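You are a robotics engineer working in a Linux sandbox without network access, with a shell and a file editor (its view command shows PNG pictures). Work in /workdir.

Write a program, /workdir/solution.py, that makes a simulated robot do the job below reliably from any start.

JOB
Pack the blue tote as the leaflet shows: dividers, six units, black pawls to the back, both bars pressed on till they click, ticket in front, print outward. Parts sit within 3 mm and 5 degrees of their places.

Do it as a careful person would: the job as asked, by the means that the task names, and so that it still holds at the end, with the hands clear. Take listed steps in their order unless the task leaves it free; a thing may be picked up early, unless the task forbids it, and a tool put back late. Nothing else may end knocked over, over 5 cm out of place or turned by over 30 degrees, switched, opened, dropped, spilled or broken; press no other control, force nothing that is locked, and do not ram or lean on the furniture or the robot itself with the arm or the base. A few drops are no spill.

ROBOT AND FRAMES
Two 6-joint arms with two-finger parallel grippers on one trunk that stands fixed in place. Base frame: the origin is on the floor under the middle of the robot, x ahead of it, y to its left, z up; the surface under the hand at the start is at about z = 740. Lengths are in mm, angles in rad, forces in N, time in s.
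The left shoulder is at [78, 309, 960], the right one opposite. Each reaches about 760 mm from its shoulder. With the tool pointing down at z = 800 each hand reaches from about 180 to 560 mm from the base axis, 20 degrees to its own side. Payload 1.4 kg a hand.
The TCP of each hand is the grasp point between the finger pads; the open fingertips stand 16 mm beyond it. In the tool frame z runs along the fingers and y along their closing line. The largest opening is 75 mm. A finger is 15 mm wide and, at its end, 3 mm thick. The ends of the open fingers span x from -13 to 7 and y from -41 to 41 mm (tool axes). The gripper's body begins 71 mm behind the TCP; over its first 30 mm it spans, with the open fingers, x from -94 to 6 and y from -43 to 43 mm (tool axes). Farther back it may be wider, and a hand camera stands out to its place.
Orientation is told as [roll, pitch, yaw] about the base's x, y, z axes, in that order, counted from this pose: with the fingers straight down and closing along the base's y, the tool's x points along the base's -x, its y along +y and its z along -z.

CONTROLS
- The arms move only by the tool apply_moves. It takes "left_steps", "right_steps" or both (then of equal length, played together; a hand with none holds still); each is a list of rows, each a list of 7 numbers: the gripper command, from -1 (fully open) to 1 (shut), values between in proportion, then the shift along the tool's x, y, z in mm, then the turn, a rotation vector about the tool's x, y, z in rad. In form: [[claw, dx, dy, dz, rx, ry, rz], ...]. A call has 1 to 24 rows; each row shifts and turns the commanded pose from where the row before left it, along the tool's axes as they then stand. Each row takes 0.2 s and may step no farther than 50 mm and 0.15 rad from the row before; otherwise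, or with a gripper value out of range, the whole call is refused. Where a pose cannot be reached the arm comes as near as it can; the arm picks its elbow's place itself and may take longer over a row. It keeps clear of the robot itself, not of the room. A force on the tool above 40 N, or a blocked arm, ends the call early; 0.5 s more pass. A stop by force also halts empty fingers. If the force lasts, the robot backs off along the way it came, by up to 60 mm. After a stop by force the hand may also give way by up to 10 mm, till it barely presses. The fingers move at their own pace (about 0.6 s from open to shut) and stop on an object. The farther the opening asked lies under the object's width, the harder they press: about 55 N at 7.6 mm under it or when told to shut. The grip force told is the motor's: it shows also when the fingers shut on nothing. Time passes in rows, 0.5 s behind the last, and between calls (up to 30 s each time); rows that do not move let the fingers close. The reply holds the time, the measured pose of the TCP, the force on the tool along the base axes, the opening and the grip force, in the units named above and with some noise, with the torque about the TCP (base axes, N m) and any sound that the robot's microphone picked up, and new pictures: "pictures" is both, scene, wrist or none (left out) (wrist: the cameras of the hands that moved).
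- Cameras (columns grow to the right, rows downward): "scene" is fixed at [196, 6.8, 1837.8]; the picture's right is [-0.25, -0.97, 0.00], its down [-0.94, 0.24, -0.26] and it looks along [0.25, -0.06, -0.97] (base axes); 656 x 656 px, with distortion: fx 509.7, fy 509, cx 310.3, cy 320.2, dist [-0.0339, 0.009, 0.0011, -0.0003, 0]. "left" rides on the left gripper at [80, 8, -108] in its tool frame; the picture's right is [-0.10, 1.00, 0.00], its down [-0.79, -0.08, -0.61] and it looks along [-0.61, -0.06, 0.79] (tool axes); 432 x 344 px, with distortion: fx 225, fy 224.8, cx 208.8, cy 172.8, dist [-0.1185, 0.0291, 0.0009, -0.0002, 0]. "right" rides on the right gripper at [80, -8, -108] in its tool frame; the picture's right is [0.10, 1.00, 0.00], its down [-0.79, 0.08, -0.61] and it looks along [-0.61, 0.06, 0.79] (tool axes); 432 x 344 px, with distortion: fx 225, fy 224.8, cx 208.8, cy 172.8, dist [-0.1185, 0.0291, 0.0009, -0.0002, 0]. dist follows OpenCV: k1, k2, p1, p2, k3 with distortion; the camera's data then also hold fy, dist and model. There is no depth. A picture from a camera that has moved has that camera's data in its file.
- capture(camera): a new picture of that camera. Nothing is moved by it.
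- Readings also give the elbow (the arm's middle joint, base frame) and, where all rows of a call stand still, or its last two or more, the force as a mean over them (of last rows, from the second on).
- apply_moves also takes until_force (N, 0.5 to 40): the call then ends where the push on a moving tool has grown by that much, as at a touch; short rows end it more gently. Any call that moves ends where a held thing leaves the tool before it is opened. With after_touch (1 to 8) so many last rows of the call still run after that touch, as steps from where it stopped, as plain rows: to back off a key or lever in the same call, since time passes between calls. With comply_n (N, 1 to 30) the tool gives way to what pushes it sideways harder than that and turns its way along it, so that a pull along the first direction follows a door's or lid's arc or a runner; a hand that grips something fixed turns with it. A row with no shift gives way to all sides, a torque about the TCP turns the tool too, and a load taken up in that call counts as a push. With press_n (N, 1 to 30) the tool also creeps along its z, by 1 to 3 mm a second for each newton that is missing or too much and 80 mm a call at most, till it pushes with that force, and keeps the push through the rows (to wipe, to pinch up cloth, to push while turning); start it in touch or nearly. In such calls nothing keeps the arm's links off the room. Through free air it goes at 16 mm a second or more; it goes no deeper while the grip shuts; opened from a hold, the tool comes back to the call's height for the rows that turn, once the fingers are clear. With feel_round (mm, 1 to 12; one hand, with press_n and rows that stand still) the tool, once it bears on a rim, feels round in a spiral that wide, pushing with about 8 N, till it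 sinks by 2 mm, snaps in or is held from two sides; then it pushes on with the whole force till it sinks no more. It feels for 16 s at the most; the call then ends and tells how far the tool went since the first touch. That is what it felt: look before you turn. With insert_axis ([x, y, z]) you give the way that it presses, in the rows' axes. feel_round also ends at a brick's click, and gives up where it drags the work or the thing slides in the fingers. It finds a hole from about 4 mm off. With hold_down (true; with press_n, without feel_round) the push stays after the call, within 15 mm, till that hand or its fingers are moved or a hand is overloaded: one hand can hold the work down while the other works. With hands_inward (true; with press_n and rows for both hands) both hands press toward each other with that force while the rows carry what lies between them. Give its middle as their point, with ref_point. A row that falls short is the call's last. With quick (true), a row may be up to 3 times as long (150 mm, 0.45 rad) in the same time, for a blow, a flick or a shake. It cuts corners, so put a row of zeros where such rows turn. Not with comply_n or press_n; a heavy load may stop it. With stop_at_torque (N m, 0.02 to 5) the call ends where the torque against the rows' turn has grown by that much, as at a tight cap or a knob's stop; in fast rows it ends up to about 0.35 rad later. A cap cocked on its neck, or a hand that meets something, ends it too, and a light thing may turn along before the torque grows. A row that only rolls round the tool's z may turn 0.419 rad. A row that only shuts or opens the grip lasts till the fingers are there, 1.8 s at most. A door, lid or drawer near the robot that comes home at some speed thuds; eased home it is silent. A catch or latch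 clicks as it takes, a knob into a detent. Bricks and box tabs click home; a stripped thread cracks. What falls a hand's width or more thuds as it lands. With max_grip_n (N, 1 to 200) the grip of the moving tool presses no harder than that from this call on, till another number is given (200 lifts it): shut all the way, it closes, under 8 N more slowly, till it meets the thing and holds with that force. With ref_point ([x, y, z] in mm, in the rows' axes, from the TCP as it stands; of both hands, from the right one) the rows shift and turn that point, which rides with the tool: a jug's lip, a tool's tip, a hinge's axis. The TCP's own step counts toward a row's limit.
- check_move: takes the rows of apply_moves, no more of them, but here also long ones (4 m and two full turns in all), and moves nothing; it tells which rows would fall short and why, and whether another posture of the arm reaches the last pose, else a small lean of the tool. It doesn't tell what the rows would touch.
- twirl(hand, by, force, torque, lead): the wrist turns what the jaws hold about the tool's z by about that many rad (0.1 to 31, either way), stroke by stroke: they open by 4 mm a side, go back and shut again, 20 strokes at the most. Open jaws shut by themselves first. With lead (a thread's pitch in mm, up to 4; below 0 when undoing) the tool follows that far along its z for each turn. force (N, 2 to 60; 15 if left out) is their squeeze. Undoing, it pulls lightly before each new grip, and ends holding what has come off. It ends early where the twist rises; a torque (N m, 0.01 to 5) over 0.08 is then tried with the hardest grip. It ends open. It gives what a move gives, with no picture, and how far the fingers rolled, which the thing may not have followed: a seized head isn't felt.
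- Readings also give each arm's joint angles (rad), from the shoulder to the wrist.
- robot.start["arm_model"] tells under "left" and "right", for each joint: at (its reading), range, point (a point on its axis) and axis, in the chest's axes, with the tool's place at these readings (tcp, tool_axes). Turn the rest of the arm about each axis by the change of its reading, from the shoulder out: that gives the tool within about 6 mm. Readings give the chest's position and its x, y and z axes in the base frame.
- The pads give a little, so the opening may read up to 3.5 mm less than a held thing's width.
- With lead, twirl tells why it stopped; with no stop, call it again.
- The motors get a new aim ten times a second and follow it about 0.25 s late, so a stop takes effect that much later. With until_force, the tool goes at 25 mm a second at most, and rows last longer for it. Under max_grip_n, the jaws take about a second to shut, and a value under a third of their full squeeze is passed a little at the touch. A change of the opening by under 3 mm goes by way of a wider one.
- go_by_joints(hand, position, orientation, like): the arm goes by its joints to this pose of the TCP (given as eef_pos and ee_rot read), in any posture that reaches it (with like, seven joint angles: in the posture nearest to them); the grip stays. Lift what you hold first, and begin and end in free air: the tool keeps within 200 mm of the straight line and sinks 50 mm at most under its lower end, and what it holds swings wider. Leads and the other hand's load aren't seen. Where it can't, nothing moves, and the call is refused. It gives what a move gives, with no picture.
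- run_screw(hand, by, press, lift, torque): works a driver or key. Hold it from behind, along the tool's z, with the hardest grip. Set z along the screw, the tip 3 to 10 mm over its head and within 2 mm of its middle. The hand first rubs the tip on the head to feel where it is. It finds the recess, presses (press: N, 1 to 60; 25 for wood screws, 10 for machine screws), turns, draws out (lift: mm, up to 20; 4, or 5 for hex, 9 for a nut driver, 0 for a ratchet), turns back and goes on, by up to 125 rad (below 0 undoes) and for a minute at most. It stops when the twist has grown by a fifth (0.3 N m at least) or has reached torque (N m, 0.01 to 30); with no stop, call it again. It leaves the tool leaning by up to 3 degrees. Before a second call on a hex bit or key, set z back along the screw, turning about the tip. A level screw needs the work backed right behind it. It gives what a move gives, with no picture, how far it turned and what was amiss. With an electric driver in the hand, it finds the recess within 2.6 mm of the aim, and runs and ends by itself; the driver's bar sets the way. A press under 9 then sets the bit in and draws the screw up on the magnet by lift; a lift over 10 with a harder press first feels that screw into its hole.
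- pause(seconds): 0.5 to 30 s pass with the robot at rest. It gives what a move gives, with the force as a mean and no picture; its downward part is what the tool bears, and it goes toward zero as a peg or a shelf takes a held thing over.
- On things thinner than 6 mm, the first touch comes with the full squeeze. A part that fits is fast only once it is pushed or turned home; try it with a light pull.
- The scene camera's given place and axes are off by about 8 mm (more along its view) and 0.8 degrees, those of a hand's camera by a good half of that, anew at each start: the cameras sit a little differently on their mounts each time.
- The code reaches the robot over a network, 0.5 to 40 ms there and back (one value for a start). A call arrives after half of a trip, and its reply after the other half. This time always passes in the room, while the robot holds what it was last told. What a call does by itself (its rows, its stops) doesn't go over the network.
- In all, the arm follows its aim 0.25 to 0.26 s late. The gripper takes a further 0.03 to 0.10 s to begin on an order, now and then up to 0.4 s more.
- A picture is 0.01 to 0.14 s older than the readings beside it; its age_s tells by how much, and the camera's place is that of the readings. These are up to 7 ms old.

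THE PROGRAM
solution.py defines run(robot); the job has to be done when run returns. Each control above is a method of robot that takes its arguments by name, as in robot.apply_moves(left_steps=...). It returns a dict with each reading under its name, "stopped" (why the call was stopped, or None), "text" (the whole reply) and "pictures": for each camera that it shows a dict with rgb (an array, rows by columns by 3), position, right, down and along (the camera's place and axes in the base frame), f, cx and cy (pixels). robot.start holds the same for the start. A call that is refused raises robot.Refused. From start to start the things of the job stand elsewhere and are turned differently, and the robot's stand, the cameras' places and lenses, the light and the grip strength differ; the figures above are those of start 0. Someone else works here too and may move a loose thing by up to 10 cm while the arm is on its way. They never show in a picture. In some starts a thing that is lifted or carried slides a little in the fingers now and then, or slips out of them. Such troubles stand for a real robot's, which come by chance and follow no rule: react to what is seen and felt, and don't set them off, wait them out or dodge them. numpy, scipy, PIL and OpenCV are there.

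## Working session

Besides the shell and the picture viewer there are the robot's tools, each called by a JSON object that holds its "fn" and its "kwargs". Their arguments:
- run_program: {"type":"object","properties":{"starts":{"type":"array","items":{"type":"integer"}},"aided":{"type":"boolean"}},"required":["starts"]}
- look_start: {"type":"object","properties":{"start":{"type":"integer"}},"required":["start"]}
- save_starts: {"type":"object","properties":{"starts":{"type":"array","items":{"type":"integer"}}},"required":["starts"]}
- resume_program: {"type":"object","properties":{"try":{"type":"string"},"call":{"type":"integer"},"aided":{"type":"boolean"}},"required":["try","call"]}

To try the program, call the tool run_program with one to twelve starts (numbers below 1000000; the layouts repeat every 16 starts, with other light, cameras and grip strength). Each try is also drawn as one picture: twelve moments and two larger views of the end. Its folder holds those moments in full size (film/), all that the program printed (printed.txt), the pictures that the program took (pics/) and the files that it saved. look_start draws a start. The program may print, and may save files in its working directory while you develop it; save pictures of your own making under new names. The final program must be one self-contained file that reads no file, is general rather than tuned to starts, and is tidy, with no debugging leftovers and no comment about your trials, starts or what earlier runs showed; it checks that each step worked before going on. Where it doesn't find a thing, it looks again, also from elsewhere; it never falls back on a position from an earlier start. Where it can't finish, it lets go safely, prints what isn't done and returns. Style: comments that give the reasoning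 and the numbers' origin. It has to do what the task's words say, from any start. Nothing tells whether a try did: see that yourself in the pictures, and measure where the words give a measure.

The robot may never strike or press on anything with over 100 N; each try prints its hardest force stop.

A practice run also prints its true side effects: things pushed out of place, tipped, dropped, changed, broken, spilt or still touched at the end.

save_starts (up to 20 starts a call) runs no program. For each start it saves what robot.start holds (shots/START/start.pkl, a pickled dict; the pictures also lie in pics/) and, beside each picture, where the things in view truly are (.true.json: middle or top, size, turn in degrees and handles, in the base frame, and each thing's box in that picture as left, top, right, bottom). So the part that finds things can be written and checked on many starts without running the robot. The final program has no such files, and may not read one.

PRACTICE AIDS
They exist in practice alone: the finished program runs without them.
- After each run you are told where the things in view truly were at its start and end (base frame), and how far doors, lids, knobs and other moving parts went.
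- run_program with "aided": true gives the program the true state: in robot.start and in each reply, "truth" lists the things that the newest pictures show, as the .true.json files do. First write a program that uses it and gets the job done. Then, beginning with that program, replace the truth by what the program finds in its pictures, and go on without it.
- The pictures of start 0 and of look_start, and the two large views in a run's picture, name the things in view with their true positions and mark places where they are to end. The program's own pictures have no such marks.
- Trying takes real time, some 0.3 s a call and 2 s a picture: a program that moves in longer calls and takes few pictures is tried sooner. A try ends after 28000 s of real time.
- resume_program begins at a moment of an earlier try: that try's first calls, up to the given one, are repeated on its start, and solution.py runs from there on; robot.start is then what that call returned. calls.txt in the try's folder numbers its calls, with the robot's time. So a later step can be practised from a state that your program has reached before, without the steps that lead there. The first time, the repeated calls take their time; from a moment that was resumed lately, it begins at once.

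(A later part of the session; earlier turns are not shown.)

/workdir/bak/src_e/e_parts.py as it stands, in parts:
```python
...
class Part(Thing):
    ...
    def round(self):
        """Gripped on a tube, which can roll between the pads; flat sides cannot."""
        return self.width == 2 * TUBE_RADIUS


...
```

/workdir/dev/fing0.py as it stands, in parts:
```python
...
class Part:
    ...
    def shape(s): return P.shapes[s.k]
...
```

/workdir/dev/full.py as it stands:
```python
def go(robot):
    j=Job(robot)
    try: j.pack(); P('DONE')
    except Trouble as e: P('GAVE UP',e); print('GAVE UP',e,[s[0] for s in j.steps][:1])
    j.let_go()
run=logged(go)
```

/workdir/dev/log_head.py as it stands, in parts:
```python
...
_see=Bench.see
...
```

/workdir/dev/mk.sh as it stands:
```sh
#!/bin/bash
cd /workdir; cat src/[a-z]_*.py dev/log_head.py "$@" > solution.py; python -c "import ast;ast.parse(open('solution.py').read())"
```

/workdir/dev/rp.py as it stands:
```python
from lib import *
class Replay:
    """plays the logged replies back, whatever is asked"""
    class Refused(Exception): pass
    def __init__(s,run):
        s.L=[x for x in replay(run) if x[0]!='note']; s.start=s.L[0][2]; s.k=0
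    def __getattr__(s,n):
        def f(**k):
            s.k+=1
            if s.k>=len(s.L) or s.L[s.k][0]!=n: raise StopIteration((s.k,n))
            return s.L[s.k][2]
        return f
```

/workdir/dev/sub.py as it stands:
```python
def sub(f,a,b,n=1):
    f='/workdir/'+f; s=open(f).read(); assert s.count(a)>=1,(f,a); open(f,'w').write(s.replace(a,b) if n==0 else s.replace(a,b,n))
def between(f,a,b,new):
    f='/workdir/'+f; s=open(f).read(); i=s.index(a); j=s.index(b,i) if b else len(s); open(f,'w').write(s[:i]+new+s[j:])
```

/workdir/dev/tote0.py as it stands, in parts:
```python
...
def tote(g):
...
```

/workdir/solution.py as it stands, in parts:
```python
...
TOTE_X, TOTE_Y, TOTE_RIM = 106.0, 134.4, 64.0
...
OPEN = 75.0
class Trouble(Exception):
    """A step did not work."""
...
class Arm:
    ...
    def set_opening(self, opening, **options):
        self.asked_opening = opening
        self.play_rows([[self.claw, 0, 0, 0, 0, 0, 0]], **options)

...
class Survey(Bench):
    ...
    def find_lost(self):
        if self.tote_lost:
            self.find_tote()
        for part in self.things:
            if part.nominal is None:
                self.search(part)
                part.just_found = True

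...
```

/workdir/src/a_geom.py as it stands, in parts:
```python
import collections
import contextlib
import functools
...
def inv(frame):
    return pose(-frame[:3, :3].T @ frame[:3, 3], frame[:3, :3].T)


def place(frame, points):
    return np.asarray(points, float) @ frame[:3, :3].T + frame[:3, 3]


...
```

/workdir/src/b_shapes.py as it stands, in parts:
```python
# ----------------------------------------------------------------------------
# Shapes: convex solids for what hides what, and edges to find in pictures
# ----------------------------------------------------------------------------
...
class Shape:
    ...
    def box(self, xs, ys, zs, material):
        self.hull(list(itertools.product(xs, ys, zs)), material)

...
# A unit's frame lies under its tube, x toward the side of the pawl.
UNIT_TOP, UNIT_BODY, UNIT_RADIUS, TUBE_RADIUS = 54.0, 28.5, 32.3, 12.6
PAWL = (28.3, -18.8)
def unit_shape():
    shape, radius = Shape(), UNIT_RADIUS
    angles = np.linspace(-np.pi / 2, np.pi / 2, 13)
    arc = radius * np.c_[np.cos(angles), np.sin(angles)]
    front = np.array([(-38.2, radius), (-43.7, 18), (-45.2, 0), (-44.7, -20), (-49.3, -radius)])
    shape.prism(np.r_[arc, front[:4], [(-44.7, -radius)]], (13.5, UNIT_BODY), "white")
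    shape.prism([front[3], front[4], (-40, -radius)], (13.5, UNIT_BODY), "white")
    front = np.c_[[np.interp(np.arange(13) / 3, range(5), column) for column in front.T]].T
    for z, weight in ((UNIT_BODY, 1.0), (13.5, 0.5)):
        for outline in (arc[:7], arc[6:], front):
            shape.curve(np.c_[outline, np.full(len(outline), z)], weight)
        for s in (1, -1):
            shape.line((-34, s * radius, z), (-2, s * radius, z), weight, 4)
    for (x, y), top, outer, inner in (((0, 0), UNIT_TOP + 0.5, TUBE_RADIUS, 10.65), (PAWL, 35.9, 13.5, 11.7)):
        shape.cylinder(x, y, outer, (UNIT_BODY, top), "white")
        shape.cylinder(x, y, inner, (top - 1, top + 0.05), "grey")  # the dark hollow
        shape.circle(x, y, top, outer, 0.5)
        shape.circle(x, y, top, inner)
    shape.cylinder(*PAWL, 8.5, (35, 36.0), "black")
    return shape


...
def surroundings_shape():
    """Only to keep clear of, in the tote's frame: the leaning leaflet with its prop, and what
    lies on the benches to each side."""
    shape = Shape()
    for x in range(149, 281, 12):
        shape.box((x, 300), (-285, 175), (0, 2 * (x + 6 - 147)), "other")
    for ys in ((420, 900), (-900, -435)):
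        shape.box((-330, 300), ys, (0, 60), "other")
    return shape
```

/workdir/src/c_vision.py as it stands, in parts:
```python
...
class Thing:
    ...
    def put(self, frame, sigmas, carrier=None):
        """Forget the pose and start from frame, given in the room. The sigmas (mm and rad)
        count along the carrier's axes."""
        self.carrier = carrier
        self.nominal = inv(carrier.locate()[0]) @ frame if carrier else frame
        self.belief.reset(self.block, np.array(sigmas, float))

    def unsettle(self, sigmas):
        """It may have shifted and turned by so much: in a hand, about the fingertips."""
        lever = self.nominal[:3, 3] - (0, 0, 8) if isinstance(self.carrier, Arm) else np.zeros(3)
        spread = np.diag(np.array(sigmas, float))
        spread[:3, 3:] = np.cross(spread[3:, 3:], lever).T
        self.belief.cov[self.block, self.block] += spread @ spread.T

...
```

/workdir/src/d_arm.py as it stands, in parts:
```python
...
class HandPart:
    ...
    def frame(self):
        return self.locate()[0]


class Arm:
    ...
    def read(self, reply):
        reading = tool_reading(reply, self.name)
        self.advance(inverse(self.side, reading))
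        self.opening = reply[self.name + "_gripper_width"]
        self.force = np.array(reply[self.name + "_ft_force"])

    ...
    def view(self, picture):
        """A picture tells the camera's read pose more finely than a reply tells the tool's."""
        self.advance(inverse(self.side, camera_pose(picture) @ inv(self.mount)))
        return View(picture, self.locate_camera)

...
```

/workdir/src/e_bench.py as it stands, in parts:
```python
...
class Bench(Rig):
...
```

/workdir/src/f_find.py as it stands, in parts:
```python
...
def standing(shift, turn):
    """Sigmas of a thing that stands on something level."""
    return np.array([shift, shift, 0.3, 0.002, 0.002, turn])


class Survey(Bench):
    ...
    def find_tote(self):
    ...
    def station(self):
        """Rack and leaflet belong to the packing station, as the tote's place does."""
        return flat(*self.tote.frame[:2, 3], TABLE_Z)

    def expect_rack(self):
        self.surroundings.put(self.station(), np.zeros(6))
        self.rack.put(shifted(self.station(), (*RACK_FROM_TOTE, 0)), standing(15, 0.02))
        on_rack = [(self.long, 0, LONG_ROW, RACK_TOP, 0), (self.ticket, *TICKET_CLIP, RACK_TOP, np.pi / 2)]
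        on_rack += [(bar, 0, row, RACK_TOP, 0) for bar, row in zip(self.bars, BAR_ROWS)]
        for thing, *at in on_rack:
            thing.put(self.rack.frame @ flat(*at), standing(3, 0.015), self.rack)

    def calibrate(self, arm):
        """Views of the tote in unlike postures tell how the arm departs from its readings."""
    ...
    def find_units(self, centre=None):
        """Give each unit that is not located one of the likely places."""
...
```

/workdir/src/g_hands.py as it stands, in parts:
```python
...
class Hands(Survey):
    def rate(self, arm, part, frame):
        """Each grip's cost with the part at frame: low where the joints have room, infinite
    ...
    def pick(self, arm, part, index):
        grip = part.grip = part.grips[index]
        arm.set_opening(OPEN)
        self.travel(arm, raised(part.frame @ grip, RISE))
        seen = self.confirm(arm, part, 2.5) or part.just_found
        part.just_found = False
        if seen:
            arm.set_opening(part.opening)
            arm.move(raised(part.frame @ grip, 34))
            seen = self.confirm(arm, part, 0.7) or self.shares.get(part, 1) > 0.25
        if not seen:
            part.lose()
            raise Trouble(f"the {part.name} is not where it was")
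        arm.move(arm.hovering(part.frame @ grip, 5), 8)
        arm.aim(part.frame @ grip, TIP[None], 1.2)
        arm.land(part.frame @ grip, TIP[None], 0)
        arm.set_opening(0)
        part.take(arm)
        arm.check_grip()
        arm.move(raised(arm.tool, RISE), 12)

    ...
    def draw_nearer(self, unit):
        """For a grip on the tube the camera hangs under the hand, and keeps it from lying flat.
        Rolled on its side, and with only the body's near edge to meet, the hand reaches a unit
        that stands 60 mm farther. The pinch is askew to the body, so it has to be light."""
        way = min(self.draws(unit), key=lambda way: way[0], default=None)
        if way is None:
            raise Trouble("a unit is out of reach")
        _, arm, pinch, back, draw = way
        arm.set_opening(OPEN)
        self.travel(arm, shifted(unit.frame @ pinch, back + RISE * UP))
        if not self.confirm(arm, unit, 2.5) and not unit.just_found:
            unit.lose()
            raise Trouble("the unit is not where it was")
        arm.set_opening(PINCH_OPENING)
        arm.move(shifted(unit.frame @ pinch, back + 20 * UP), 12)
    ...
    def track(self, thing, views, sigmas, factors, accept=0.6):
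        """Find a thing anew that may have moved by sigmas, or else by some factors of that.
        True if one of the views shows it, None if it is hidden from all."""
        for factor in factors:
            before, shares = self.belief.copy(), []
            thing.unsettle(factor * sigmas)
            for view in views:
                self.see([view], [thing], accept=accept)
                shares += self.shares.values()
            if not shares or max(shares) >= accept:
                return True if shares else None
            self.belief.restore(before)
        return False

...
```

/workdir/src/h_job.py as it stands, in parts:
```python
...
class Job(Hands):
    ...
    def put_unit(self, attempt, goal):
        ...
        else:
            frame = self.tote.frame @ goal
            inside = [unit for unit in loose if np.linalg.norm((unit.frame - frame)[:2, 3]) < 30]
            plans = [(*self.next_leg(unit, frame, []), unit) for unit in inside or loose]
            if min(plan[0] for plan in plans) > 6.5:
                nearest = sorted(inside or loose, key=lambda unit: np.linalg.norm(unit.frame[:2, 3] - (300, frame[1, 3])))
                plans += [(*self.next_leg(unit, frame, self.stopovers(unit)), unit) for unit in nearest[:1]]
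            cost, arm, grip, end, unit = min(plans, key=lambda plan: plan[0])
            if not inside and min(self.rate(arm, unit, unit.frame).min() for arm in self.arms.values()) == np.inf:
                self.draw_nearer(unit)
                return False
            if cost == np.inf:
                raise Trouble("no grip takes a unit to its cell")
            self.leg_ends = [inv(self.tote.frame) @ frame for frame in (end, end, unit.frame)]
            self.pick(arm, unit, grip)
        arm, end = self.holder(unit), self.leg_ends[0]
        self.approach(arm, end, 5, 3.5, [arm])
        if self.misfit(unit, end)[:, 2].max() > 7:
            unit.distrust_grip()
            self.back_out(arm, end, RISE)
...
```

{"fn": "run_program", "kwargs": {"starts": [9,25], "aided": true}}

```text
start 9: the program ran to its end; ended at 575 s after 333 calls; force stops 0; side effects: none; picture: runs/027_start9/film.png
truly, at the start (base frame, mm): long divider middle [540.0, -303.0, 777.0], turned 0.0 degrees; short divider middle [575.0, -227.0, 777.0], turned 0.0 degrees; short divider middle [570.0, -281.0, 777.0], turned 0.0 degrees; finished ratchet unit middle [446.0, 178.0, 767.0], turned -5.0 degrees; finished ratchet unit middle [434.0, 288.0, 767.0], turned -5.0 degrees; finished ratchet unit middle [559.0, 181.0, 767.0], turned 178.0 degrees; finished ratchet unit middle [562.0, 306.0, 767.0], turned 11.0 degrees; finished ratchet unit middle [704.0, 196.0, 767.0], turned 4.0 degrees; finished ratchet unit middle [814.0, 222.0, 767.0], turned 178.0 degrees; lot ticket middle [428.0, -248.0, 789.0], turned -90.0 degrees; yellow stacking bar middle [540.0, -341.0, 753.0], turned -90.0 degrees; yellow stacking bar middle [540.0, -381.0, 753.0],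 turned -90.0 degrees; folded blue t-shirt middle [419.0, 553.0, 769.0], turned -89.0 degrees; folded blue t-shirt middle [426.0, 556.0, 749.0], turned -91.0 degrees; jack board middle [404.0, -767.0, 755.0], turned -90.0 degrees; jack board middle [470.0, -767.0, 755.0], turned -90.0 degrees
truly, at the end (base frame, mm): long divider middle [540.0, -303.0, 777.0], turned 0.0 degrees; short divider middle [575.0, -227.0, 777.0], turned 0.0 degrees; short divider middle [570.0, -281.0, 777.0], turned 0.0 degrees; finished ratchet unit middle [446.0, 178.0, 767.0], turned -5.0 degrees; finished ratchet unit middle [434.0, 288.0, 767.0], turned -5.0 degrees; finished ratchet unit middle [498.0, 55.0, 771.0], turned -180.0 degrees; finished ratchet unit middle [498.0, -34.0, 771.0], turned -180.0 degrees; finished ratchet unit middle [604.0, 54.0, 771.0], turned -179.0 degrees; finished ratchet unit middle [604.0, -35.0, 771.0], turned -179.0 degrees; lot ticket middle [428.0, -248.0, 789.0], turned -90.0 degrees; yellow stacking bar middle [540.0, -341.0, 753.0], turned -90.0 degrees; yellow stacking bar middle [540.0, -381.0, 753.0], turned -90.0 degrees; folded blue t-shirt middle [419.0, 553.0, 769.0], turned -89.0 degrees; folded blue t-shirt middle [426.0, 556.0, 749.0], turned -91.0 degrees; jack board middle [404.0, -767.0, 755.0], turned -90.0 degrees; jack board middle [470.0, -767.0, 755.0], turned -90.0 degrees

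start 25: the program ran to its end; ended at 603 s after 322 calls; force stops 0; side effects: none; picture: runs/027_start25/film.png
truly, at the start (base frame, mm): long divider middle [540.0, -303.0, 777.0], turned 0.0 degrees; short divider middle [575.0, -227.0, 777.0], turned 0.0 degrees; short divider middle [570.0, -281.0, 777.0], turned 0.0 degrees; finished ratchet unit middle [446.0, 178.0, 767.0], turned -5.0 degrees; finished ratchet unit middle [434.0, 288.0, 767.0], turned -5.0 degrees; finished ratchet unit middle [559.0, 181.0, 767.0], turned 178.0 degrees; finished ratchet unit middle [562.0, 306.0, 767.0], turned 11.0 degrees; finished ratchet unit middle [704.0, 196.0, 767.0], turned 4.0 degrees; finished ratchet unit middle [814.0, 222.0, 767.0], turned 178.0 degrees; lot ticket middle [428.0, -248.0, 789.0], turned -90.0 degrees; yellow stacking bar middle [540.0, -341.0, 753.0], turned -90.0 degrees; yellow stacking bar middle [540.0, -381.0, 753.0], turned -90.0 degrees; folded blue t-shirt middle [419.0, 553.0, 769.0], turned -89.0 degrees; jack board middle [404.0, -767.0, 755.0], turned -90.0 degrees; jack board middle [470.0, -767.0, 755.0], turned -90.0 degrees
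truly, at the end (base frame, mm): long divider middle [540.0, -303.0, 777.0], turned 0.0 degrees; short divider middle [575.0, -227.0, 777.0], turned 0.0 degrees; short divider middle [570.0, -281.0, 777.0], turned 0.0 degrees; finished ratchet unit middle [446.0, 178.0, 767.0], turned -5.0 degrees; finished ratchet unit middle [434.0, 288.0, 767.0], turned -5.0 degrees; finished ratchet unit middle [499.0, 54.0, 771.0], turned -180.0 degrees; finished ratchet unit middle [498.0, -36.0, 771.0], turned -179.0 degrees; finished ratchet unit middle [604.0, 53.0, 771.0], turned -179.0 degrees; finished ratchet unit middle [605.0, -36.0, 771.0], turned -180.0 degrees; lot ticket middle [428.0, -248.0, 789.0], turned -90.0 degrees; yellow stacking bar middle [540.0, -341.0, 753.0], turned -90.0 degrees; yellow stacking bar middle [540.0, -381.0, 753.0], turned -90.0 degrees; folded blue t-shirt middle [419.0, 553.0, 769.0], turned -89.0 degrees; jack board middle [404.0, -767.0, 755.0], turned -90.0 degrees; jack board middle [470.0, -767.0, 755.0], turned -90.0 degrees; jack board middle [404.0, -827.0, 755.0], turned -90.0 degrees
```

```bash
cd /workdir; for s in 9 25; do echo == $s; sed -n '/X before/,$p' runs/027_start$s/log.txt | cut -c1-190 | head -42; done
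```

```text
== 9
[241 406s] X before [(446, 178, 767, -5, 0), (434, 288, 767, -5, 0), (498, 55, 771, -180, 0), (498, -34, 771, -180, 0), (604, 54, 771, -179, 0), (814, 222, 767, 178, 0)]
[242 410s]   opening 75.0 75.0 [497.4 -41.5 832.8] [(814, 222, 767, 178, 0)]
[246 420s] see#70 True unit:0.57 doubt 4.0 [2.5 1.7 1.7] r[ 0.  -0.2 -0.1]
[247 421s]   opening 30.0 30.4 [742.3 221.2 838.5] [(814, 222, 767, 178, 0)]
[249 424s]   move left by [  2.8   0.9 -57.9] err [0.9 0.9 1.1] r[-0.1  0.1  0.2] F [-0.1 -0.9  0.2] 
[250 424s] see#71 True unit:0.52 doubt 1.4 [-0.3  0.8  0.8] r[-0.1 -0.1  0.1]
[251 426s]   move left by [ -0.5  -0.9 -20.8] err [ 0.4 -0.4  0.4] r[ 0.  -0.1  0. ] F [-1.5  0.   0.5] 
[252 428s]   move left by [19.6 -0.2 -0.4] err [ 0.3 -0.7  1.8] r[-0.  -0.5 -0. ] F [ 0.3 -0.4  0.5] 
[253 430s]   move left by [19.7  0.1 -1.8] err [ 0.4 -0.7  1.6] r[-0.1 -0.5  0. ] F [-1.2  0.5  0.1] 
[254 432s]   opening 0 16.9 [785.3 221.  762.9] [(819, 223, 768, 179, 3)]
[256 437s]   move left by [-101.5   11.5    0.1] err [ 1.5 -1.   2.7] r[-0.1 -0.5 -0.1] F [-0.1  0.  -0.4] 
[257 438s]   opening 30.0 29.7 [685.3 231.4 765.7] [(717, 233, 767, 179, 0)]
[259 440s]   move left by [-40.    1.2   0. ] err [ 0.1 -0.2 -0.5] r[ 0.1  0.  -0.1] F [-0.4 -0.5 -1.1] 
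[260 443s]   move left by [ 0.  0. 78.] err [ 1.4 -0.6  0.5] r[-0.  -0.3 -0. ] F [ 0.4  0.  -1.7] 
[261 444s]   opening 75.0 74.8 [646.9 231.7 843.5] [(717, 233, 767, 179, 0)]
[261 444s] SEARCH unit [717.7 231.4 740.4] r[-0.   0.  -1.8]
[265 453s] see#72 True tote:0.97 doubt 1.6
[268 458s] see#73 True tote:0.78 doubt 0.8
[272 466s] see#74 False tote:0.47 doubt 0.0
[272 466s] choose unit True [723.6 229.4 740.9] r[ 0.1 -0.4 -1.3]
[272 466s] FOUND [723.6 229.4 740.9] r[ 0.1 -0.4 -1.3]
[272 466s] TRUTH unit [717.0, 233.0, 767.0] 179.0 0 [740.0, 794.0] tote ([552.0, -35.0], -90.0) | est [171.9 268.1   0.8] r[ 0.  -0.4 -1.4]
[272 466s] PICK left unit [723.6 229.4] -1 tip [ 4.3 -0.8 37.6] lean 45
[273 470s]   opening 75.0 74.8 [639.6 171.2 850.6] [(717, 233, 767, 179, 0)]
[276 475s] see#75 True unit:0.89 doubt 4.0 [-1.8  0.9 -1.1] r[ 0.   0.2 -0.3]
[277 476s]   opening 41.2 41.9 [728.9 228.1 861.2] [(717, 233, 767, 179, 0)]
[278 478s]   move left by [ -2.5   1.3 -49. ] err [ 0.1  0.8 -1.5] r[-0.   0.3  0.2] F [ 0.6  0.  -1.2] 
[279 478s] see#76 True unit:0.71 doubt 1.9 [-0.4  0.2 -0.8] r[ 0.   0.1 -0.1]
[280 480s]   move left by [  1.6  -1.1 -28.5] err [ 1.8 -0.1  3.9] r[ 0.1 -0.3 -0.1] F [ 2.7  0.3 -0.4] 
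[280 480s]   aim True in 0: 0.8 -> [-0.8  0.  -0.  -0.1 -0.   0.1]
[281 482s]   land 0 err [ 0.3 -0.  -1.8] F [2.  0.5 0. ] 
[282 483s]   opening 0 24.8 [726.9 229.5 776.4] [(718, 234, 767, 179, 0)]
[283 486s]   move left by [ 0.  0. 78.] err [-2.2  0.2 -3. ] r[ 0.   0.6 -0. ] F [ 6.7 -1.2 -0.2] 
[283 486s]   width 24.8
[286 492s] see#77 True tote:0.63 doubt 3.6 [-0.4  1.  -0.2] r[ 0.1 -0.1  0.1]
[286 492s] see#78 True unit:0.71 doubt 8.0 [ 0.7 -0.1  0.8] r[ 0.4 -0.1 -0.2]
[286 492s]   load True [-48.5 -88.5  77.6] r[ 0.9  0.6 -0.6] inhand [-1.1  0.1 -0.1 -0.1 -0.   0.5]
[287 495s]   move left by [ -0.8   0.4 -20.1] err [-0.9 -0.2  1. ] r[-0.   0.1 -0.1] F [ 0.2  0.5 -0.6] 
[288 498s]   move left by [  0.9   0.2 -20. ] err [-1.9  1.6 -0.5] r[ 0.4  0.4 -0.1] F [-1.4  1.5 -0.7] 
[289 499s]   move left by [ 1.9 -1.6 -0.1] err [-0.3  0.4  0.8] r[ 0.   0.1 -0. ] F [-0.6  1.9  0.1] 
[290 501s]   move left by [  0.3  -0.4 -14.7] err [1.2 0.1 1.4] r[-0.1 -0.3  0.2] F [ 0.3 -0.2 -0.3] 
[290 501s]   lowered True 20 [ 1.5  0.1 21.6  1.4  0.  21.4  1.6  0.  21.5] F [ 0.3 -0.2 -0.3]
== 25
[209 381s] X before [(446, 178, 767, -5, 0), (434, 288, 767, -5, 0), (499, 54, 771, -180, 0), (498, -36, 771, -179, 0), (604, 53, 771, -179, 0), (814, 222, 767, 178, 0)]
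[210 385s]   opening 75.0 74.6 [224.9 494.5 979.1] [(814, 222, 767, 178, 0)]
[214 394s] see#67 False unit:0.49 doubt 3.9 [-0.  0.  0.] r[0. 0. 0.]
[214 394s] TROUBLE the unit is not where it was
[214 394s] SEARCH unit [813.6 224.8 740. ] r[ 0.   0.  -2.7]
[218 402s] see#68 False  doubt 0.0
[221 405s] see#69 True tote:0.82 doubt 1.8
[224 408s] see#70 False  doubt 0.0
[224 408s] choose unit False 
[229 422s] see#71 True unit:0.74 doubt 3.2 [1.9 0.1 0.2] r[ 0.  -0.  -2.5]
[229 422s] FOUND [813.3 224.9 740. ] r[ 0.   0.  -2.5]
[229 422s] TRUTH unit [814.0, 222.0, 767.0] 178.0 0 [740.0, 794.0] tote [] | est [266.3 257.5   1.3] r[ 0.1 -0.1 -3. ]
[230 428s]   opening 75.0 74.6 [225.7 494.9 977.9] [(814, 222, 767, 178, 0)]
[234 438s] see#72 True unit:0.52 doubt 3.9 [ 1.2 -0.6  0.6] r[ 0.  -0.1 -0.3]
[235 439s]   opening 30.0 29.7 [739.  230.1 836.7] [(814, 222, 767, 178, 0)]
[237 441s]   move left by [  1.4  -2.3 -56.2] err [-1.9  0.7 -2.5] r[0.1 0.3 0.1] F [-0.7  0.5  0.3] 
[238 441s] see#73 False unit:0.34 doubt 1.3 [-0. -0.  0.] r[ 0.  0. -0.]
[239 444s]   move left by [  3.4  -0.1 -16.6] err [-1.1 -0.8 -0.9] r[ 0.   0.2 -0.1] F [0.4 0.  0.3] 
[240 446s]   move left by [21.  -0.1  0.9] err [-0.7  0.3  0.2] r[-0.1  0.   0. ] F [ 0.9  0.1 -0.8] 
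[241 448s]   move left by [20.6 -1.1 -0.2] err [-0.   0.5  0.7] r[ 0.  -0.1 -0.2] F [-1.6  0.5  0.2] 
[242 450s]   opening 0 16.9 [780.5 226.5 761.8] [(816, 223, 768, 178, 3)]
[244 454s]   move left by [-96.8   9.    0.9] err [ 2.8 -0.5  4.4] r[ 0.  -1.1  0.1] F [ 0.4  0.6 -0.6] 
[245 455s]   opening 30.0 29.7 [686.6 235.  767.3] [(720, 234, 767, 179, 1)]
[247 458s]   move left by [-40.    1.7   0. ] err [ 0.4  1.  -0.2] r[0.2 0.  0.2] F [ 0.3  0.2 -0.5] 
[248 460s]   move left by [ 0.  0. 78.] err [ 1.3 -0.3  1.3] r[-0.  -0.2  0. ] F [ 0.2  0.5 -1.2] 
[249 462s]   opening 75.0 74.7 [648.4 237.5 846.5] [(719, 233, 767, 179, 0)]
[249 462s] SEARCH unit [717.7 233.9 740.1] r[ 0.  -0.  -2.8]
[253 470s] see#74 False tote:0.54 doubt 0.0
[256 475s] see#75 True tote:0.72 doubt 1.1
[259 482s] see#76 True tote:0.86 doubt 2.2
[259 482s] choose unit False 
[261 488s] see#77 True unit:0.73 doubt 3.3 [ 1.1 -0.5  0. ] r[ 0.   0.  -1.7]
[261 488s] FOUND [718.7 235.5 740. ] r[ 0.   0.  -1.7]
[261 488s] TRUTH unit [719.0, 233.0, 767.0] 179.0 0 [740.0, 794.0] tote [] | est [171.9 267.9   0.5] r[-0.1 -0.2 -2.2]
[261 488s] PICK left unit [718.7 235.5] -2 tip [ 4.3 -0.8 37.6] lean 45
[262 496s]   opening 75.0 74.7 [225.3 495.4 977.8] [(719, 233, 767, 179, 0)]
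[266 503s] see#78 True unit:0.87 doubt 5.1 [2.2 0.5 0.7] r[-0.  -0.1  0.3]
[267 504s]   opening 41.2 41.0 [720.  235.8 845.8] [(719, 233, 767, 179, 0)]
[268 506s]   move left by [  4.6  -0.8 -34.2] err [-0.8 -0.1 -4.8] r[-0.   0.5  0.1] F [-3.7  0.7 -0.8] 
[269 506s] see#79 True unit:0.72 doubt 2.0 [-0.2 -1.  -0.3] r[-0. -0. -0.]
[270 508s]   move left by [  3.   -0.9 -24.5] err [ 0.7 -0.5  2.9] r[-0.1 -0.1 -0. ] F [ 1.2 -0.6 -1. ] 
[270 508s]   aim True in 0: 0.5 -> [ 0.1  0.5 -0.   0.  -0.1  0. ]
```

```bash
cd /workdir; python - <<'E'
import cv2,numpy as np
ims=[cv2.imread(f'runs/027_start{s}/ov/{n:03d}.jpg') for s,n in ((9,70),(9,71),(25,67),(25,73))]
out=[]
for im in ims:
    m=((im[...,1]>200)&(im[...,0]<80)&(im[...,2]<80))|((im[...,2]>200)&(im[...,0]<70)&(im[...,1]<70))
    ys,xs=np.nonzero(m); cx,cy=int(np.median(xs)),int(np.median(ys)); r=130
    c=np.pad(im,((r,r),(r,r),(0,0)))[cy:cy+2*r,cx:cx+2*r]; out.append(cv2.resize(c,None,fx=2.6,fy=2.6,interpolation=cv2.INTER_CUBIC))
cv2.imwrite('v/a.png',np.concatenate([np.concatenate(out[:2],1),np.concatenate(out[2:],1)]))
E
```

```text
(no output)
```

View /workdir/v/a.png

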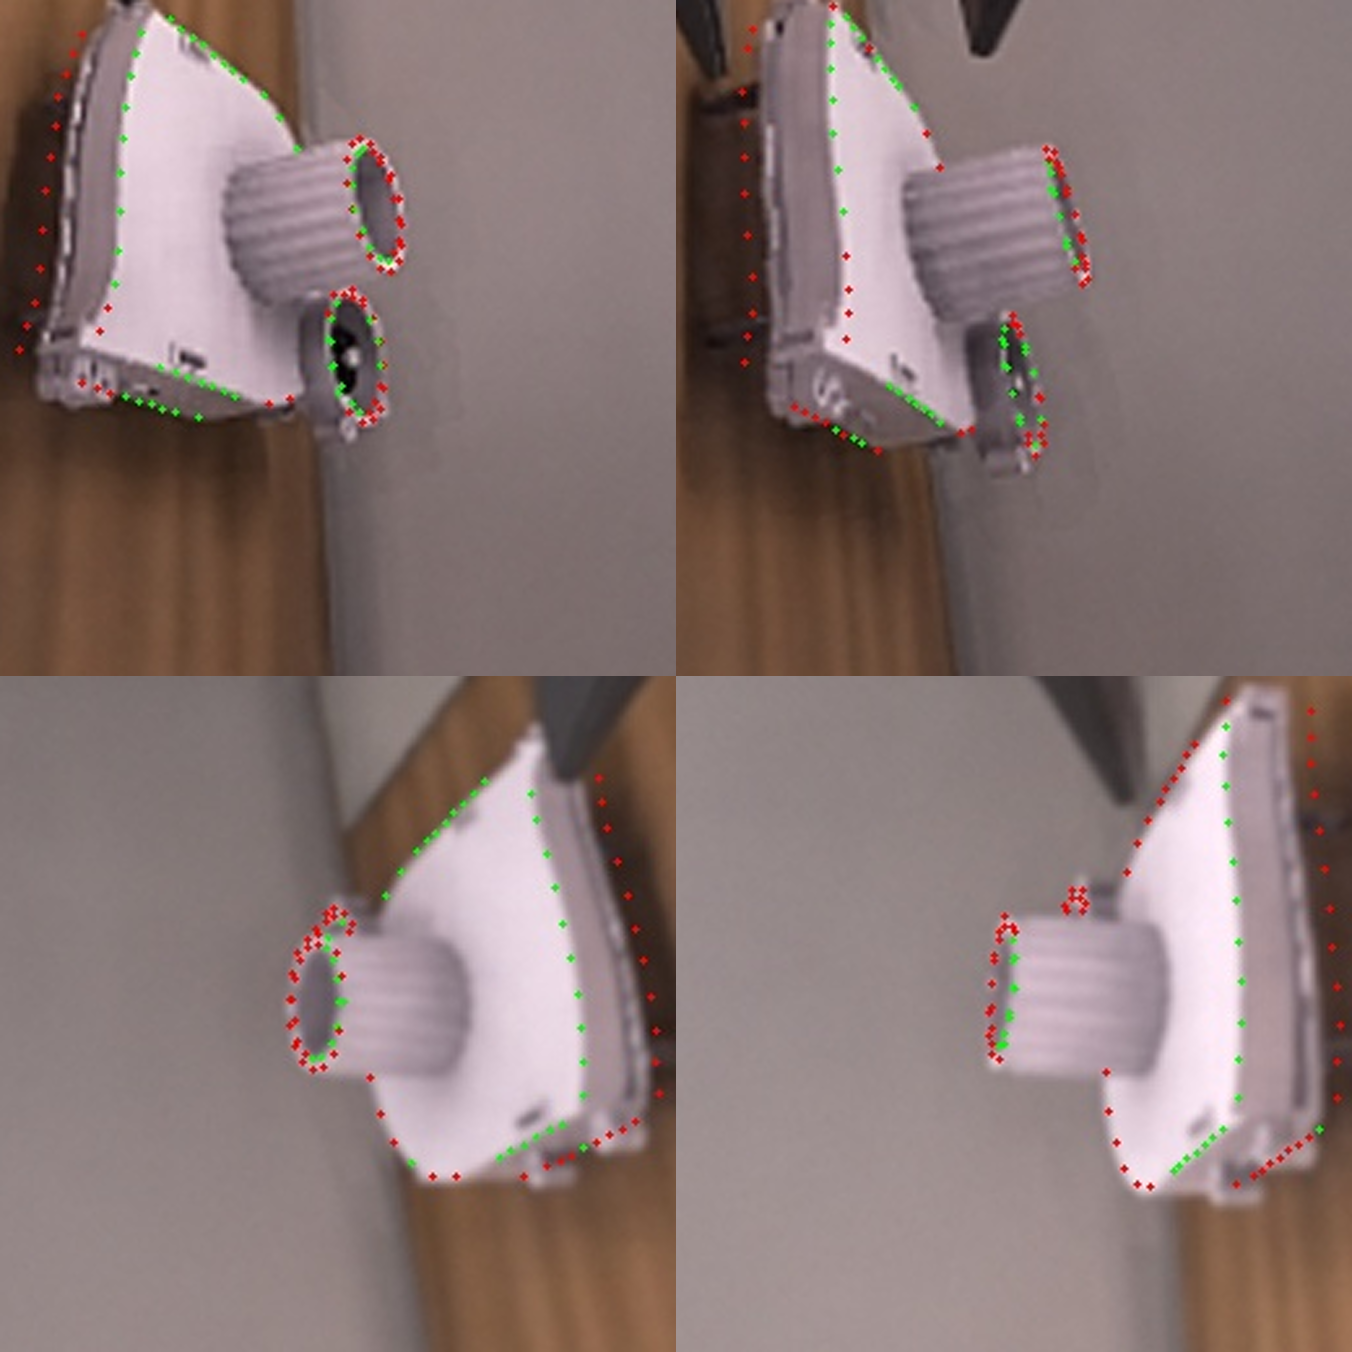

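```bash
cd /workdir/dev; cat > ed.py <<'E'
from sub import *
f='src/b_shapes.py'
sub(f,'UNIT_TOP, UNIT_BODY, UNIT_RADIUS, TUBE_RADIUS = 54.0, 28.5, 32.3, 12.6','UNIT_LEGS, UNIT_BODY, UNIT_TOP, UNIT_RADIUS, TUBE_RADIUS = 15.8, 28.5, 54.0, 32.3, 12.6')
sub(f,'(13.5, UNIT_BODY)','(UNIT_LEGS, UNIT_BODY)',0)
sub(f,'(13.5, 0.5)','(UNIT_LEGS, 0.5)')
sub(f,'''the leaning leaflet with its prop, and what
    lies on the benches to each side."""''','''the leaning leaflet with its prop, the
    foot of the wall, and what lies on the benches to each side."""''')
sub(f,'''    for ys in ((420, 900), (-900, -435)):''','''    shape.box((335, 400), (-900, 900), (0, 60), "other")
    for ys in ((420, 900), (-900, -435)):''')
E
python ed.py; cat > t5.py <<'E'
from rp import *
import lib
for run in ('027_start9','027_start25'):
    r=Replay(run); j=Job(r); _see=Bench.see; out=[]
    def see(self,views,needed,helpers=(),accept=.55):
        ok=_see(self,views,needed,helpers,accept)
        if needed and needed[0].name=='unit': out.append((r.k,round(float(self.shares.get(needed[0],0)),2)))
        return ok
    Bench.see=see
    for name, arm in j.arms.items(): j.see([arm.view(r.start["pictures"][name])], arm.parts)
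    ov=j.find_tote(); j.expect_rack(); j.calibrate(j.left); j.surroundings.put(j.station(), np.zeros(6)); j.find_units()
    far=max(j.units,key=lambda u:u.frame[0,3]); others=[u for u in j.units if u is not far]
    for u in others: u.nominal=None
    for k in range(r.k+1,len(r.L)):
        n,a,rep=r.L[k]; r.k=k
        if n!='capture':
            for arm in j.arms.values(): arm.read(rep)
        elif a['camera']=='left':
            v=j.left.view(rep['pictures']['left'])
            if k>(241 if run[-1]=='9' else 209) and k<(252 if run[-1]=='9' else 240): far.unsettle(standing(2,.02)); j.see([v],[far],accept=.4)
            else: j.see([v],[],[j.tote])
    print(out); Bench.see=_see
E
python t5.py
```

```text
[(19, 0.76), (19, 0.74), (19, 0.82), (19, 0.81), (19, 0.77), (22, 0.83), (246, 0.85), (248, 0.84), (250, 0.86)]
[(19, 0.7), (19, 0.68), (19, 0.7), (19, 0.75), (19, 0.71), (19, 0.74), (214, 0.75), (218, 0.71), (221, 0.69), (224, 0.77), (234, 0.79), (236, 0.73), (238, 0.72)]
```

```bash
cd /workdir/dev; cat > ed.py <<'E'
from sub import *
f='src/g_hands.py'
sub(f,'''The pinch is askew to the body, so it has to be light."""''','''The pinch is askew to the body, so it has to be light.
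        False if there is no room for that."""''')
sub(f,'''            raise Trouble("a unit is out of reach")''','''            return False''')
sub(f,'''        arm.set_opening(OPEN)
        self.find_lost()

    def watch''','''        arm.set_opening(OPEN)
        self.find_lost()
        return True

    def watch''')
f='src/h_job.py'
sub(f,'''            if not inside and min(self.rate(arm, unit, unit.frame).min() for arm in self.arms.values()) == np.inf:
                self.draw_nearer(unit)
                return False
''','''            # A rate over 1.9 means a hand that leans by 55 degrees on an all but straight arm.
            awkward = min(self.rate(hand, unit, unit.frame).min() for hand in self.arms.values()) > 1.9
            if awkward and abs(place(inv(self.tote.frame), unit.frame[:3, 3])[1]) > TOTE_Y and self.draw_nearer(unit):
                return False
''')
f='src/a_geom.py'
sub(f,'import collections\n','''"""Packs the blue tote: long divider, two short ones, six units, two bars, ticket.

The arms' readings are off by degrees and their joints stick, while the slots leave about a
millimetre. So one Kalman filter holds the errors of arms and cameras together with the poses of
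all things, and every picture updates it by fitting the things' edges. Each part is looked at
before it is gripped, in the hand over its place, and again after it is let go; a step that has
not worked is repeated from what is then seen. Lengths are in mm, angles in rad.
"""

import collections
''')
E
python ed.py; cd ..; cat src/[a-z]_*.py > solution.py; python -m pyflakes solution.py 2>&1 | head
```

```text
python3.13: No module named pyflakes
```

{"fn": "run_program", "kwargs": {"starts": [201,202]}}

```text
start 201: the program ran to its end; ended at 1151 s after 658 calls; force stops 0; side effects: none; picture: runs/028_start201/film.png
truly, at the start (base frame, mm): long divider middle [540.0, -303.0, 777.0], turned 0.0 degrees; short divider middle [575.0, -227.0, 777.0], turned 0.0 degrees; short divider middle [570.0, -281.0, 777.0], turned 0.0 degrees; finished ratchet unit middle [446.0, 178.0, 767.0], turned -5.0 degrees; finished ratchet unit middle [434.0, 288.0, 767.0], turned -5.0 degrees; finished ratchet unit middle [559.0, 181.0, 767.0], turned 178.0 degrees; finished ratchet unit middle [562.0, 306.0, 767.0], turned 11.0 degrees; finished ratchet unit middle [704.0, 196.0, 767.0], turned 4.0 degrees; finished ratchet unit middle [814.0, 222.0, 767.0], turned 178.0 degrees; lot ticket middle [428.0, -248.0, 789.0], turned -90.0 degrees; yellow stacking bar middle [540.0, -341.0, 753.0], turned -90.0 degrees; yellow stacking bar middle [540.0, -381.0, 753.0], turned -90.0 degrees; folded blue t-shirt middle [419.0, 553.0, 769.0], turned -89.0 degrees; folded blue t-shirt middle [426.0, 556.0, 749.0], turned -91.0 degrees; jack board middle [404.0, -767.0, 755.0], turned -90.0 degrees; jack board middle [470.0, -767.0, 755.0], turned -90.0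 degrees
truly, at the end (base frame, mm): long divider middle [553.0, -34.0, 769.0], turned 90.0 degrees; short divider middle [553.0, -79.0, 769.0], turned 0.0 degrees; short divider middle [553.0, 11.0, 769.0], turned 0.0 degrees; finished ratchet unit middle [605.0, -122.0, 771.0], turned -180.0 degrees; finished ratchet unit middle [606.0, -32.0, 771.0], turned 179.0 degrees; finished ratchet unit middle [502.0, -122.0, 771.0], turned 179.0 degrees; finished ratchet unit middle [606.0, 53.0, 771.0], turned -179.0 degrees; finished ratchet unit middle [502.0, -35.0, 771.0], turned 180.0 degrees; finished ratchet unit middle [499.0, 56.0, 771.0], turned -180.0 degrees; lot ticket middle [446.0, -33.0, 791.0], turned -90.0 degrees; yellow stacking bar middle [553.0, -123.0, 805.0], turned -90.0 degrees; yellow stacking bar middle [554.0, 55.0, 805.0], turned -90.0 degrees; folded blue t-shirt middle [419.0, 553.0, 769.0], turned -89.0 degrees; folded blue t-shirt middle [426.0, 556.0, 749.0], turned -91.0 degrees; jack board middle [404.0, -767.0, 755.0], turned -90.0 degrees; jack board middle [470.0, -767.0, 755.0], turned -90.0 degrees

start 202: the program ran to its end; ended at 1030 s after 609 calls; force stops 0; side effects: none; picture: runs/028_start202/film.png
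truly, at the start (base frame, mm): long divider middle [540.0, -203.0, 777.0], turned 0.0 degrees; short divider middle [575.0, -127.0, 777.0], turned 0.0 degrees; short divider middle [566.0, -181.0, 777.0], turned -1.0 degrees; finished ratchet unit middle [444.0, 272.0, 767.0], turned 3.0 degrees; finished ratchet unit middle [434.0, 374.0, 767.0], turned -7.0 degrees; finished ratchet unit middle [569.0, 277.0, 767.0], turned -177.0 degrees; finished ratchet unit middle [545.0, 407.0, 767.0], turned -1.0 degrees; finished ratchet unit middle [687.0, 287.0, 767.0], turned 0.0 degrees; finished ratchet unit middle [715.0, 391.0, 767.0], turned 171.0 degrees; lot ticket middle [428.0, -148.0, 789.0], turned -90.0 degrees; yellow stacking bar middle [540.0, -241.0, 753.0], turned -90.0 degrees; yellow stacking bar middle [540.0, -281.0, 753.0], turned -90.0 degrees; blue tote middle [552.0, 65.0, 772.0], turned -90.0 degrees; jack board middle [404.0, -667.0, 755.0], turned -90.0 degrees; jack board middle [470.0, -667.0, 755.0], turned -90.0 degrees; jack board middle [404.0, -727.0, 755.0], turned -90.0 degrees
truly, at the end (base frame, mm): long divider middle [554.0, 69.0, 769.0], turned 90.0 degrees; short divider middle [554.0, 25.0, 769.0], turned 0.0 degrees; short divider middle [554.0, 114.0, 769.0], turned 0.0 degrees; finished ratchet unit middle [606.0, 68.0, 771.0], turned -179.0 degrees; finished ratchet unit middle [502.0, -20.0, 771.0], turned -180.0 degrees; finished ratchet unit middle [608.0, -21.0, 771.0], turned -179.0 degrees; finished ratchet unit middle [606.0, 158.0, 771.0], turned 180.0 degrees; finished ratchet unit middle [502.0, 158.0, 771.0], turned 180.0 degrees; finished ratchet unit middle [500.0, 67.0, 771.0], turned -180.0 degrees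; lot ticket middle [446.0, 70.0, 791.0], turned -90.0 degrees; yellow stacking bar middle [555.0, 158.0, 805.0], turned -90.0 degrees; yellow stacking bar middle [554.0, -20.0, 805.0], turned -90.0 degrees; folded blue t-shirt middle [418.0, 653.0, 769.0], turned -89.0 degrees; jack board middle [404.0, -667.0, 755.0], turned -90.0 degrees; jack board middle [404.0, -727.0, 755.0], turned -90.0 degrees; jack board middle [470.0, -667.0, 755.0], turned -90.0 degrees
```

View /workdir/runs/028_start201/film.png

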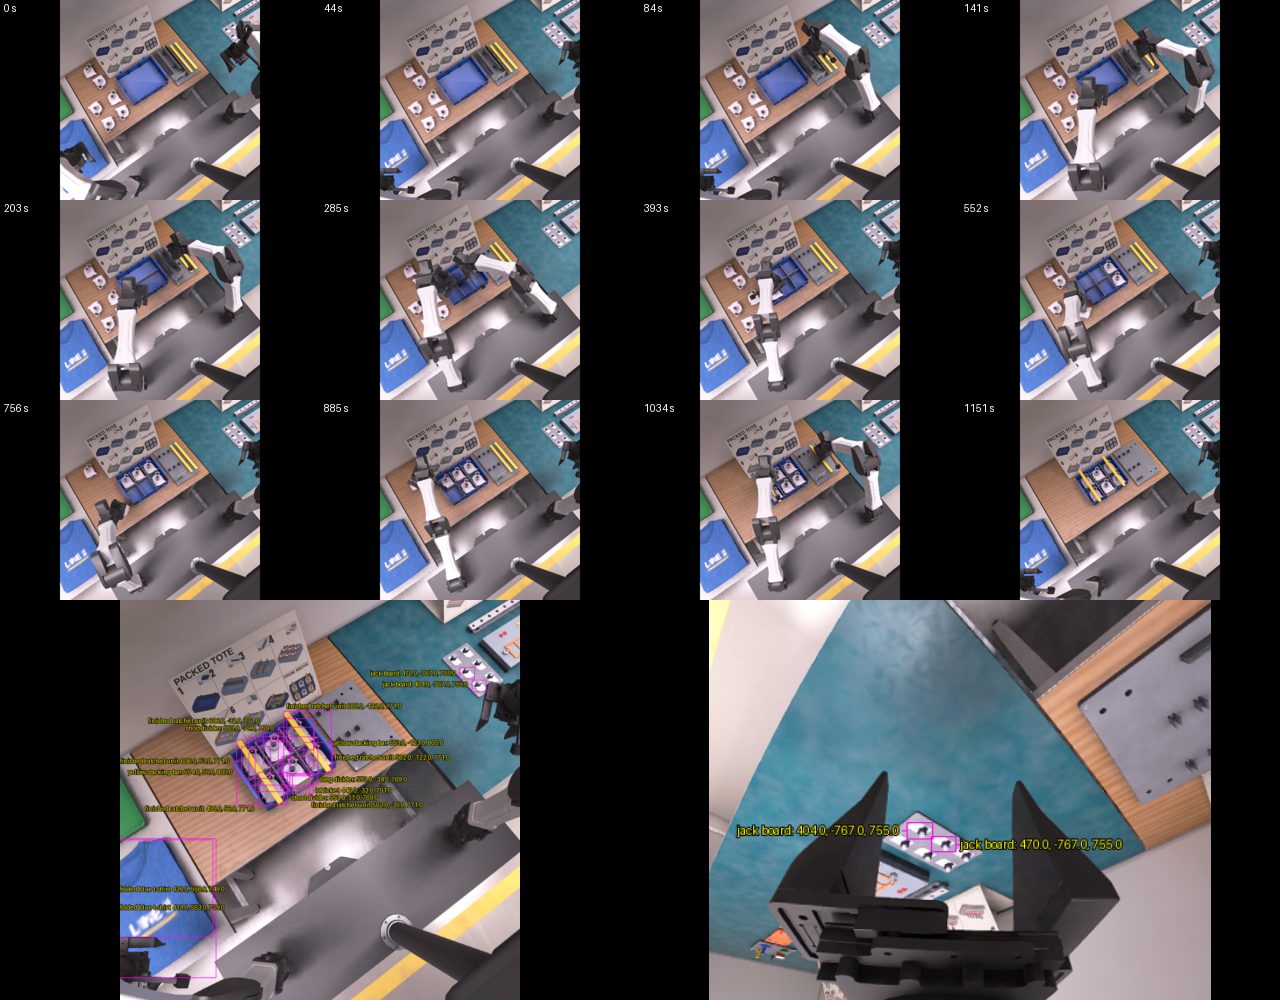

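```bash
cd /workdir; cp solution.py bak/clean_028.py; cat runs/028_start201/printed.txt | head; dev/mk.sh dev/full.py
```

```text
(no output)
```

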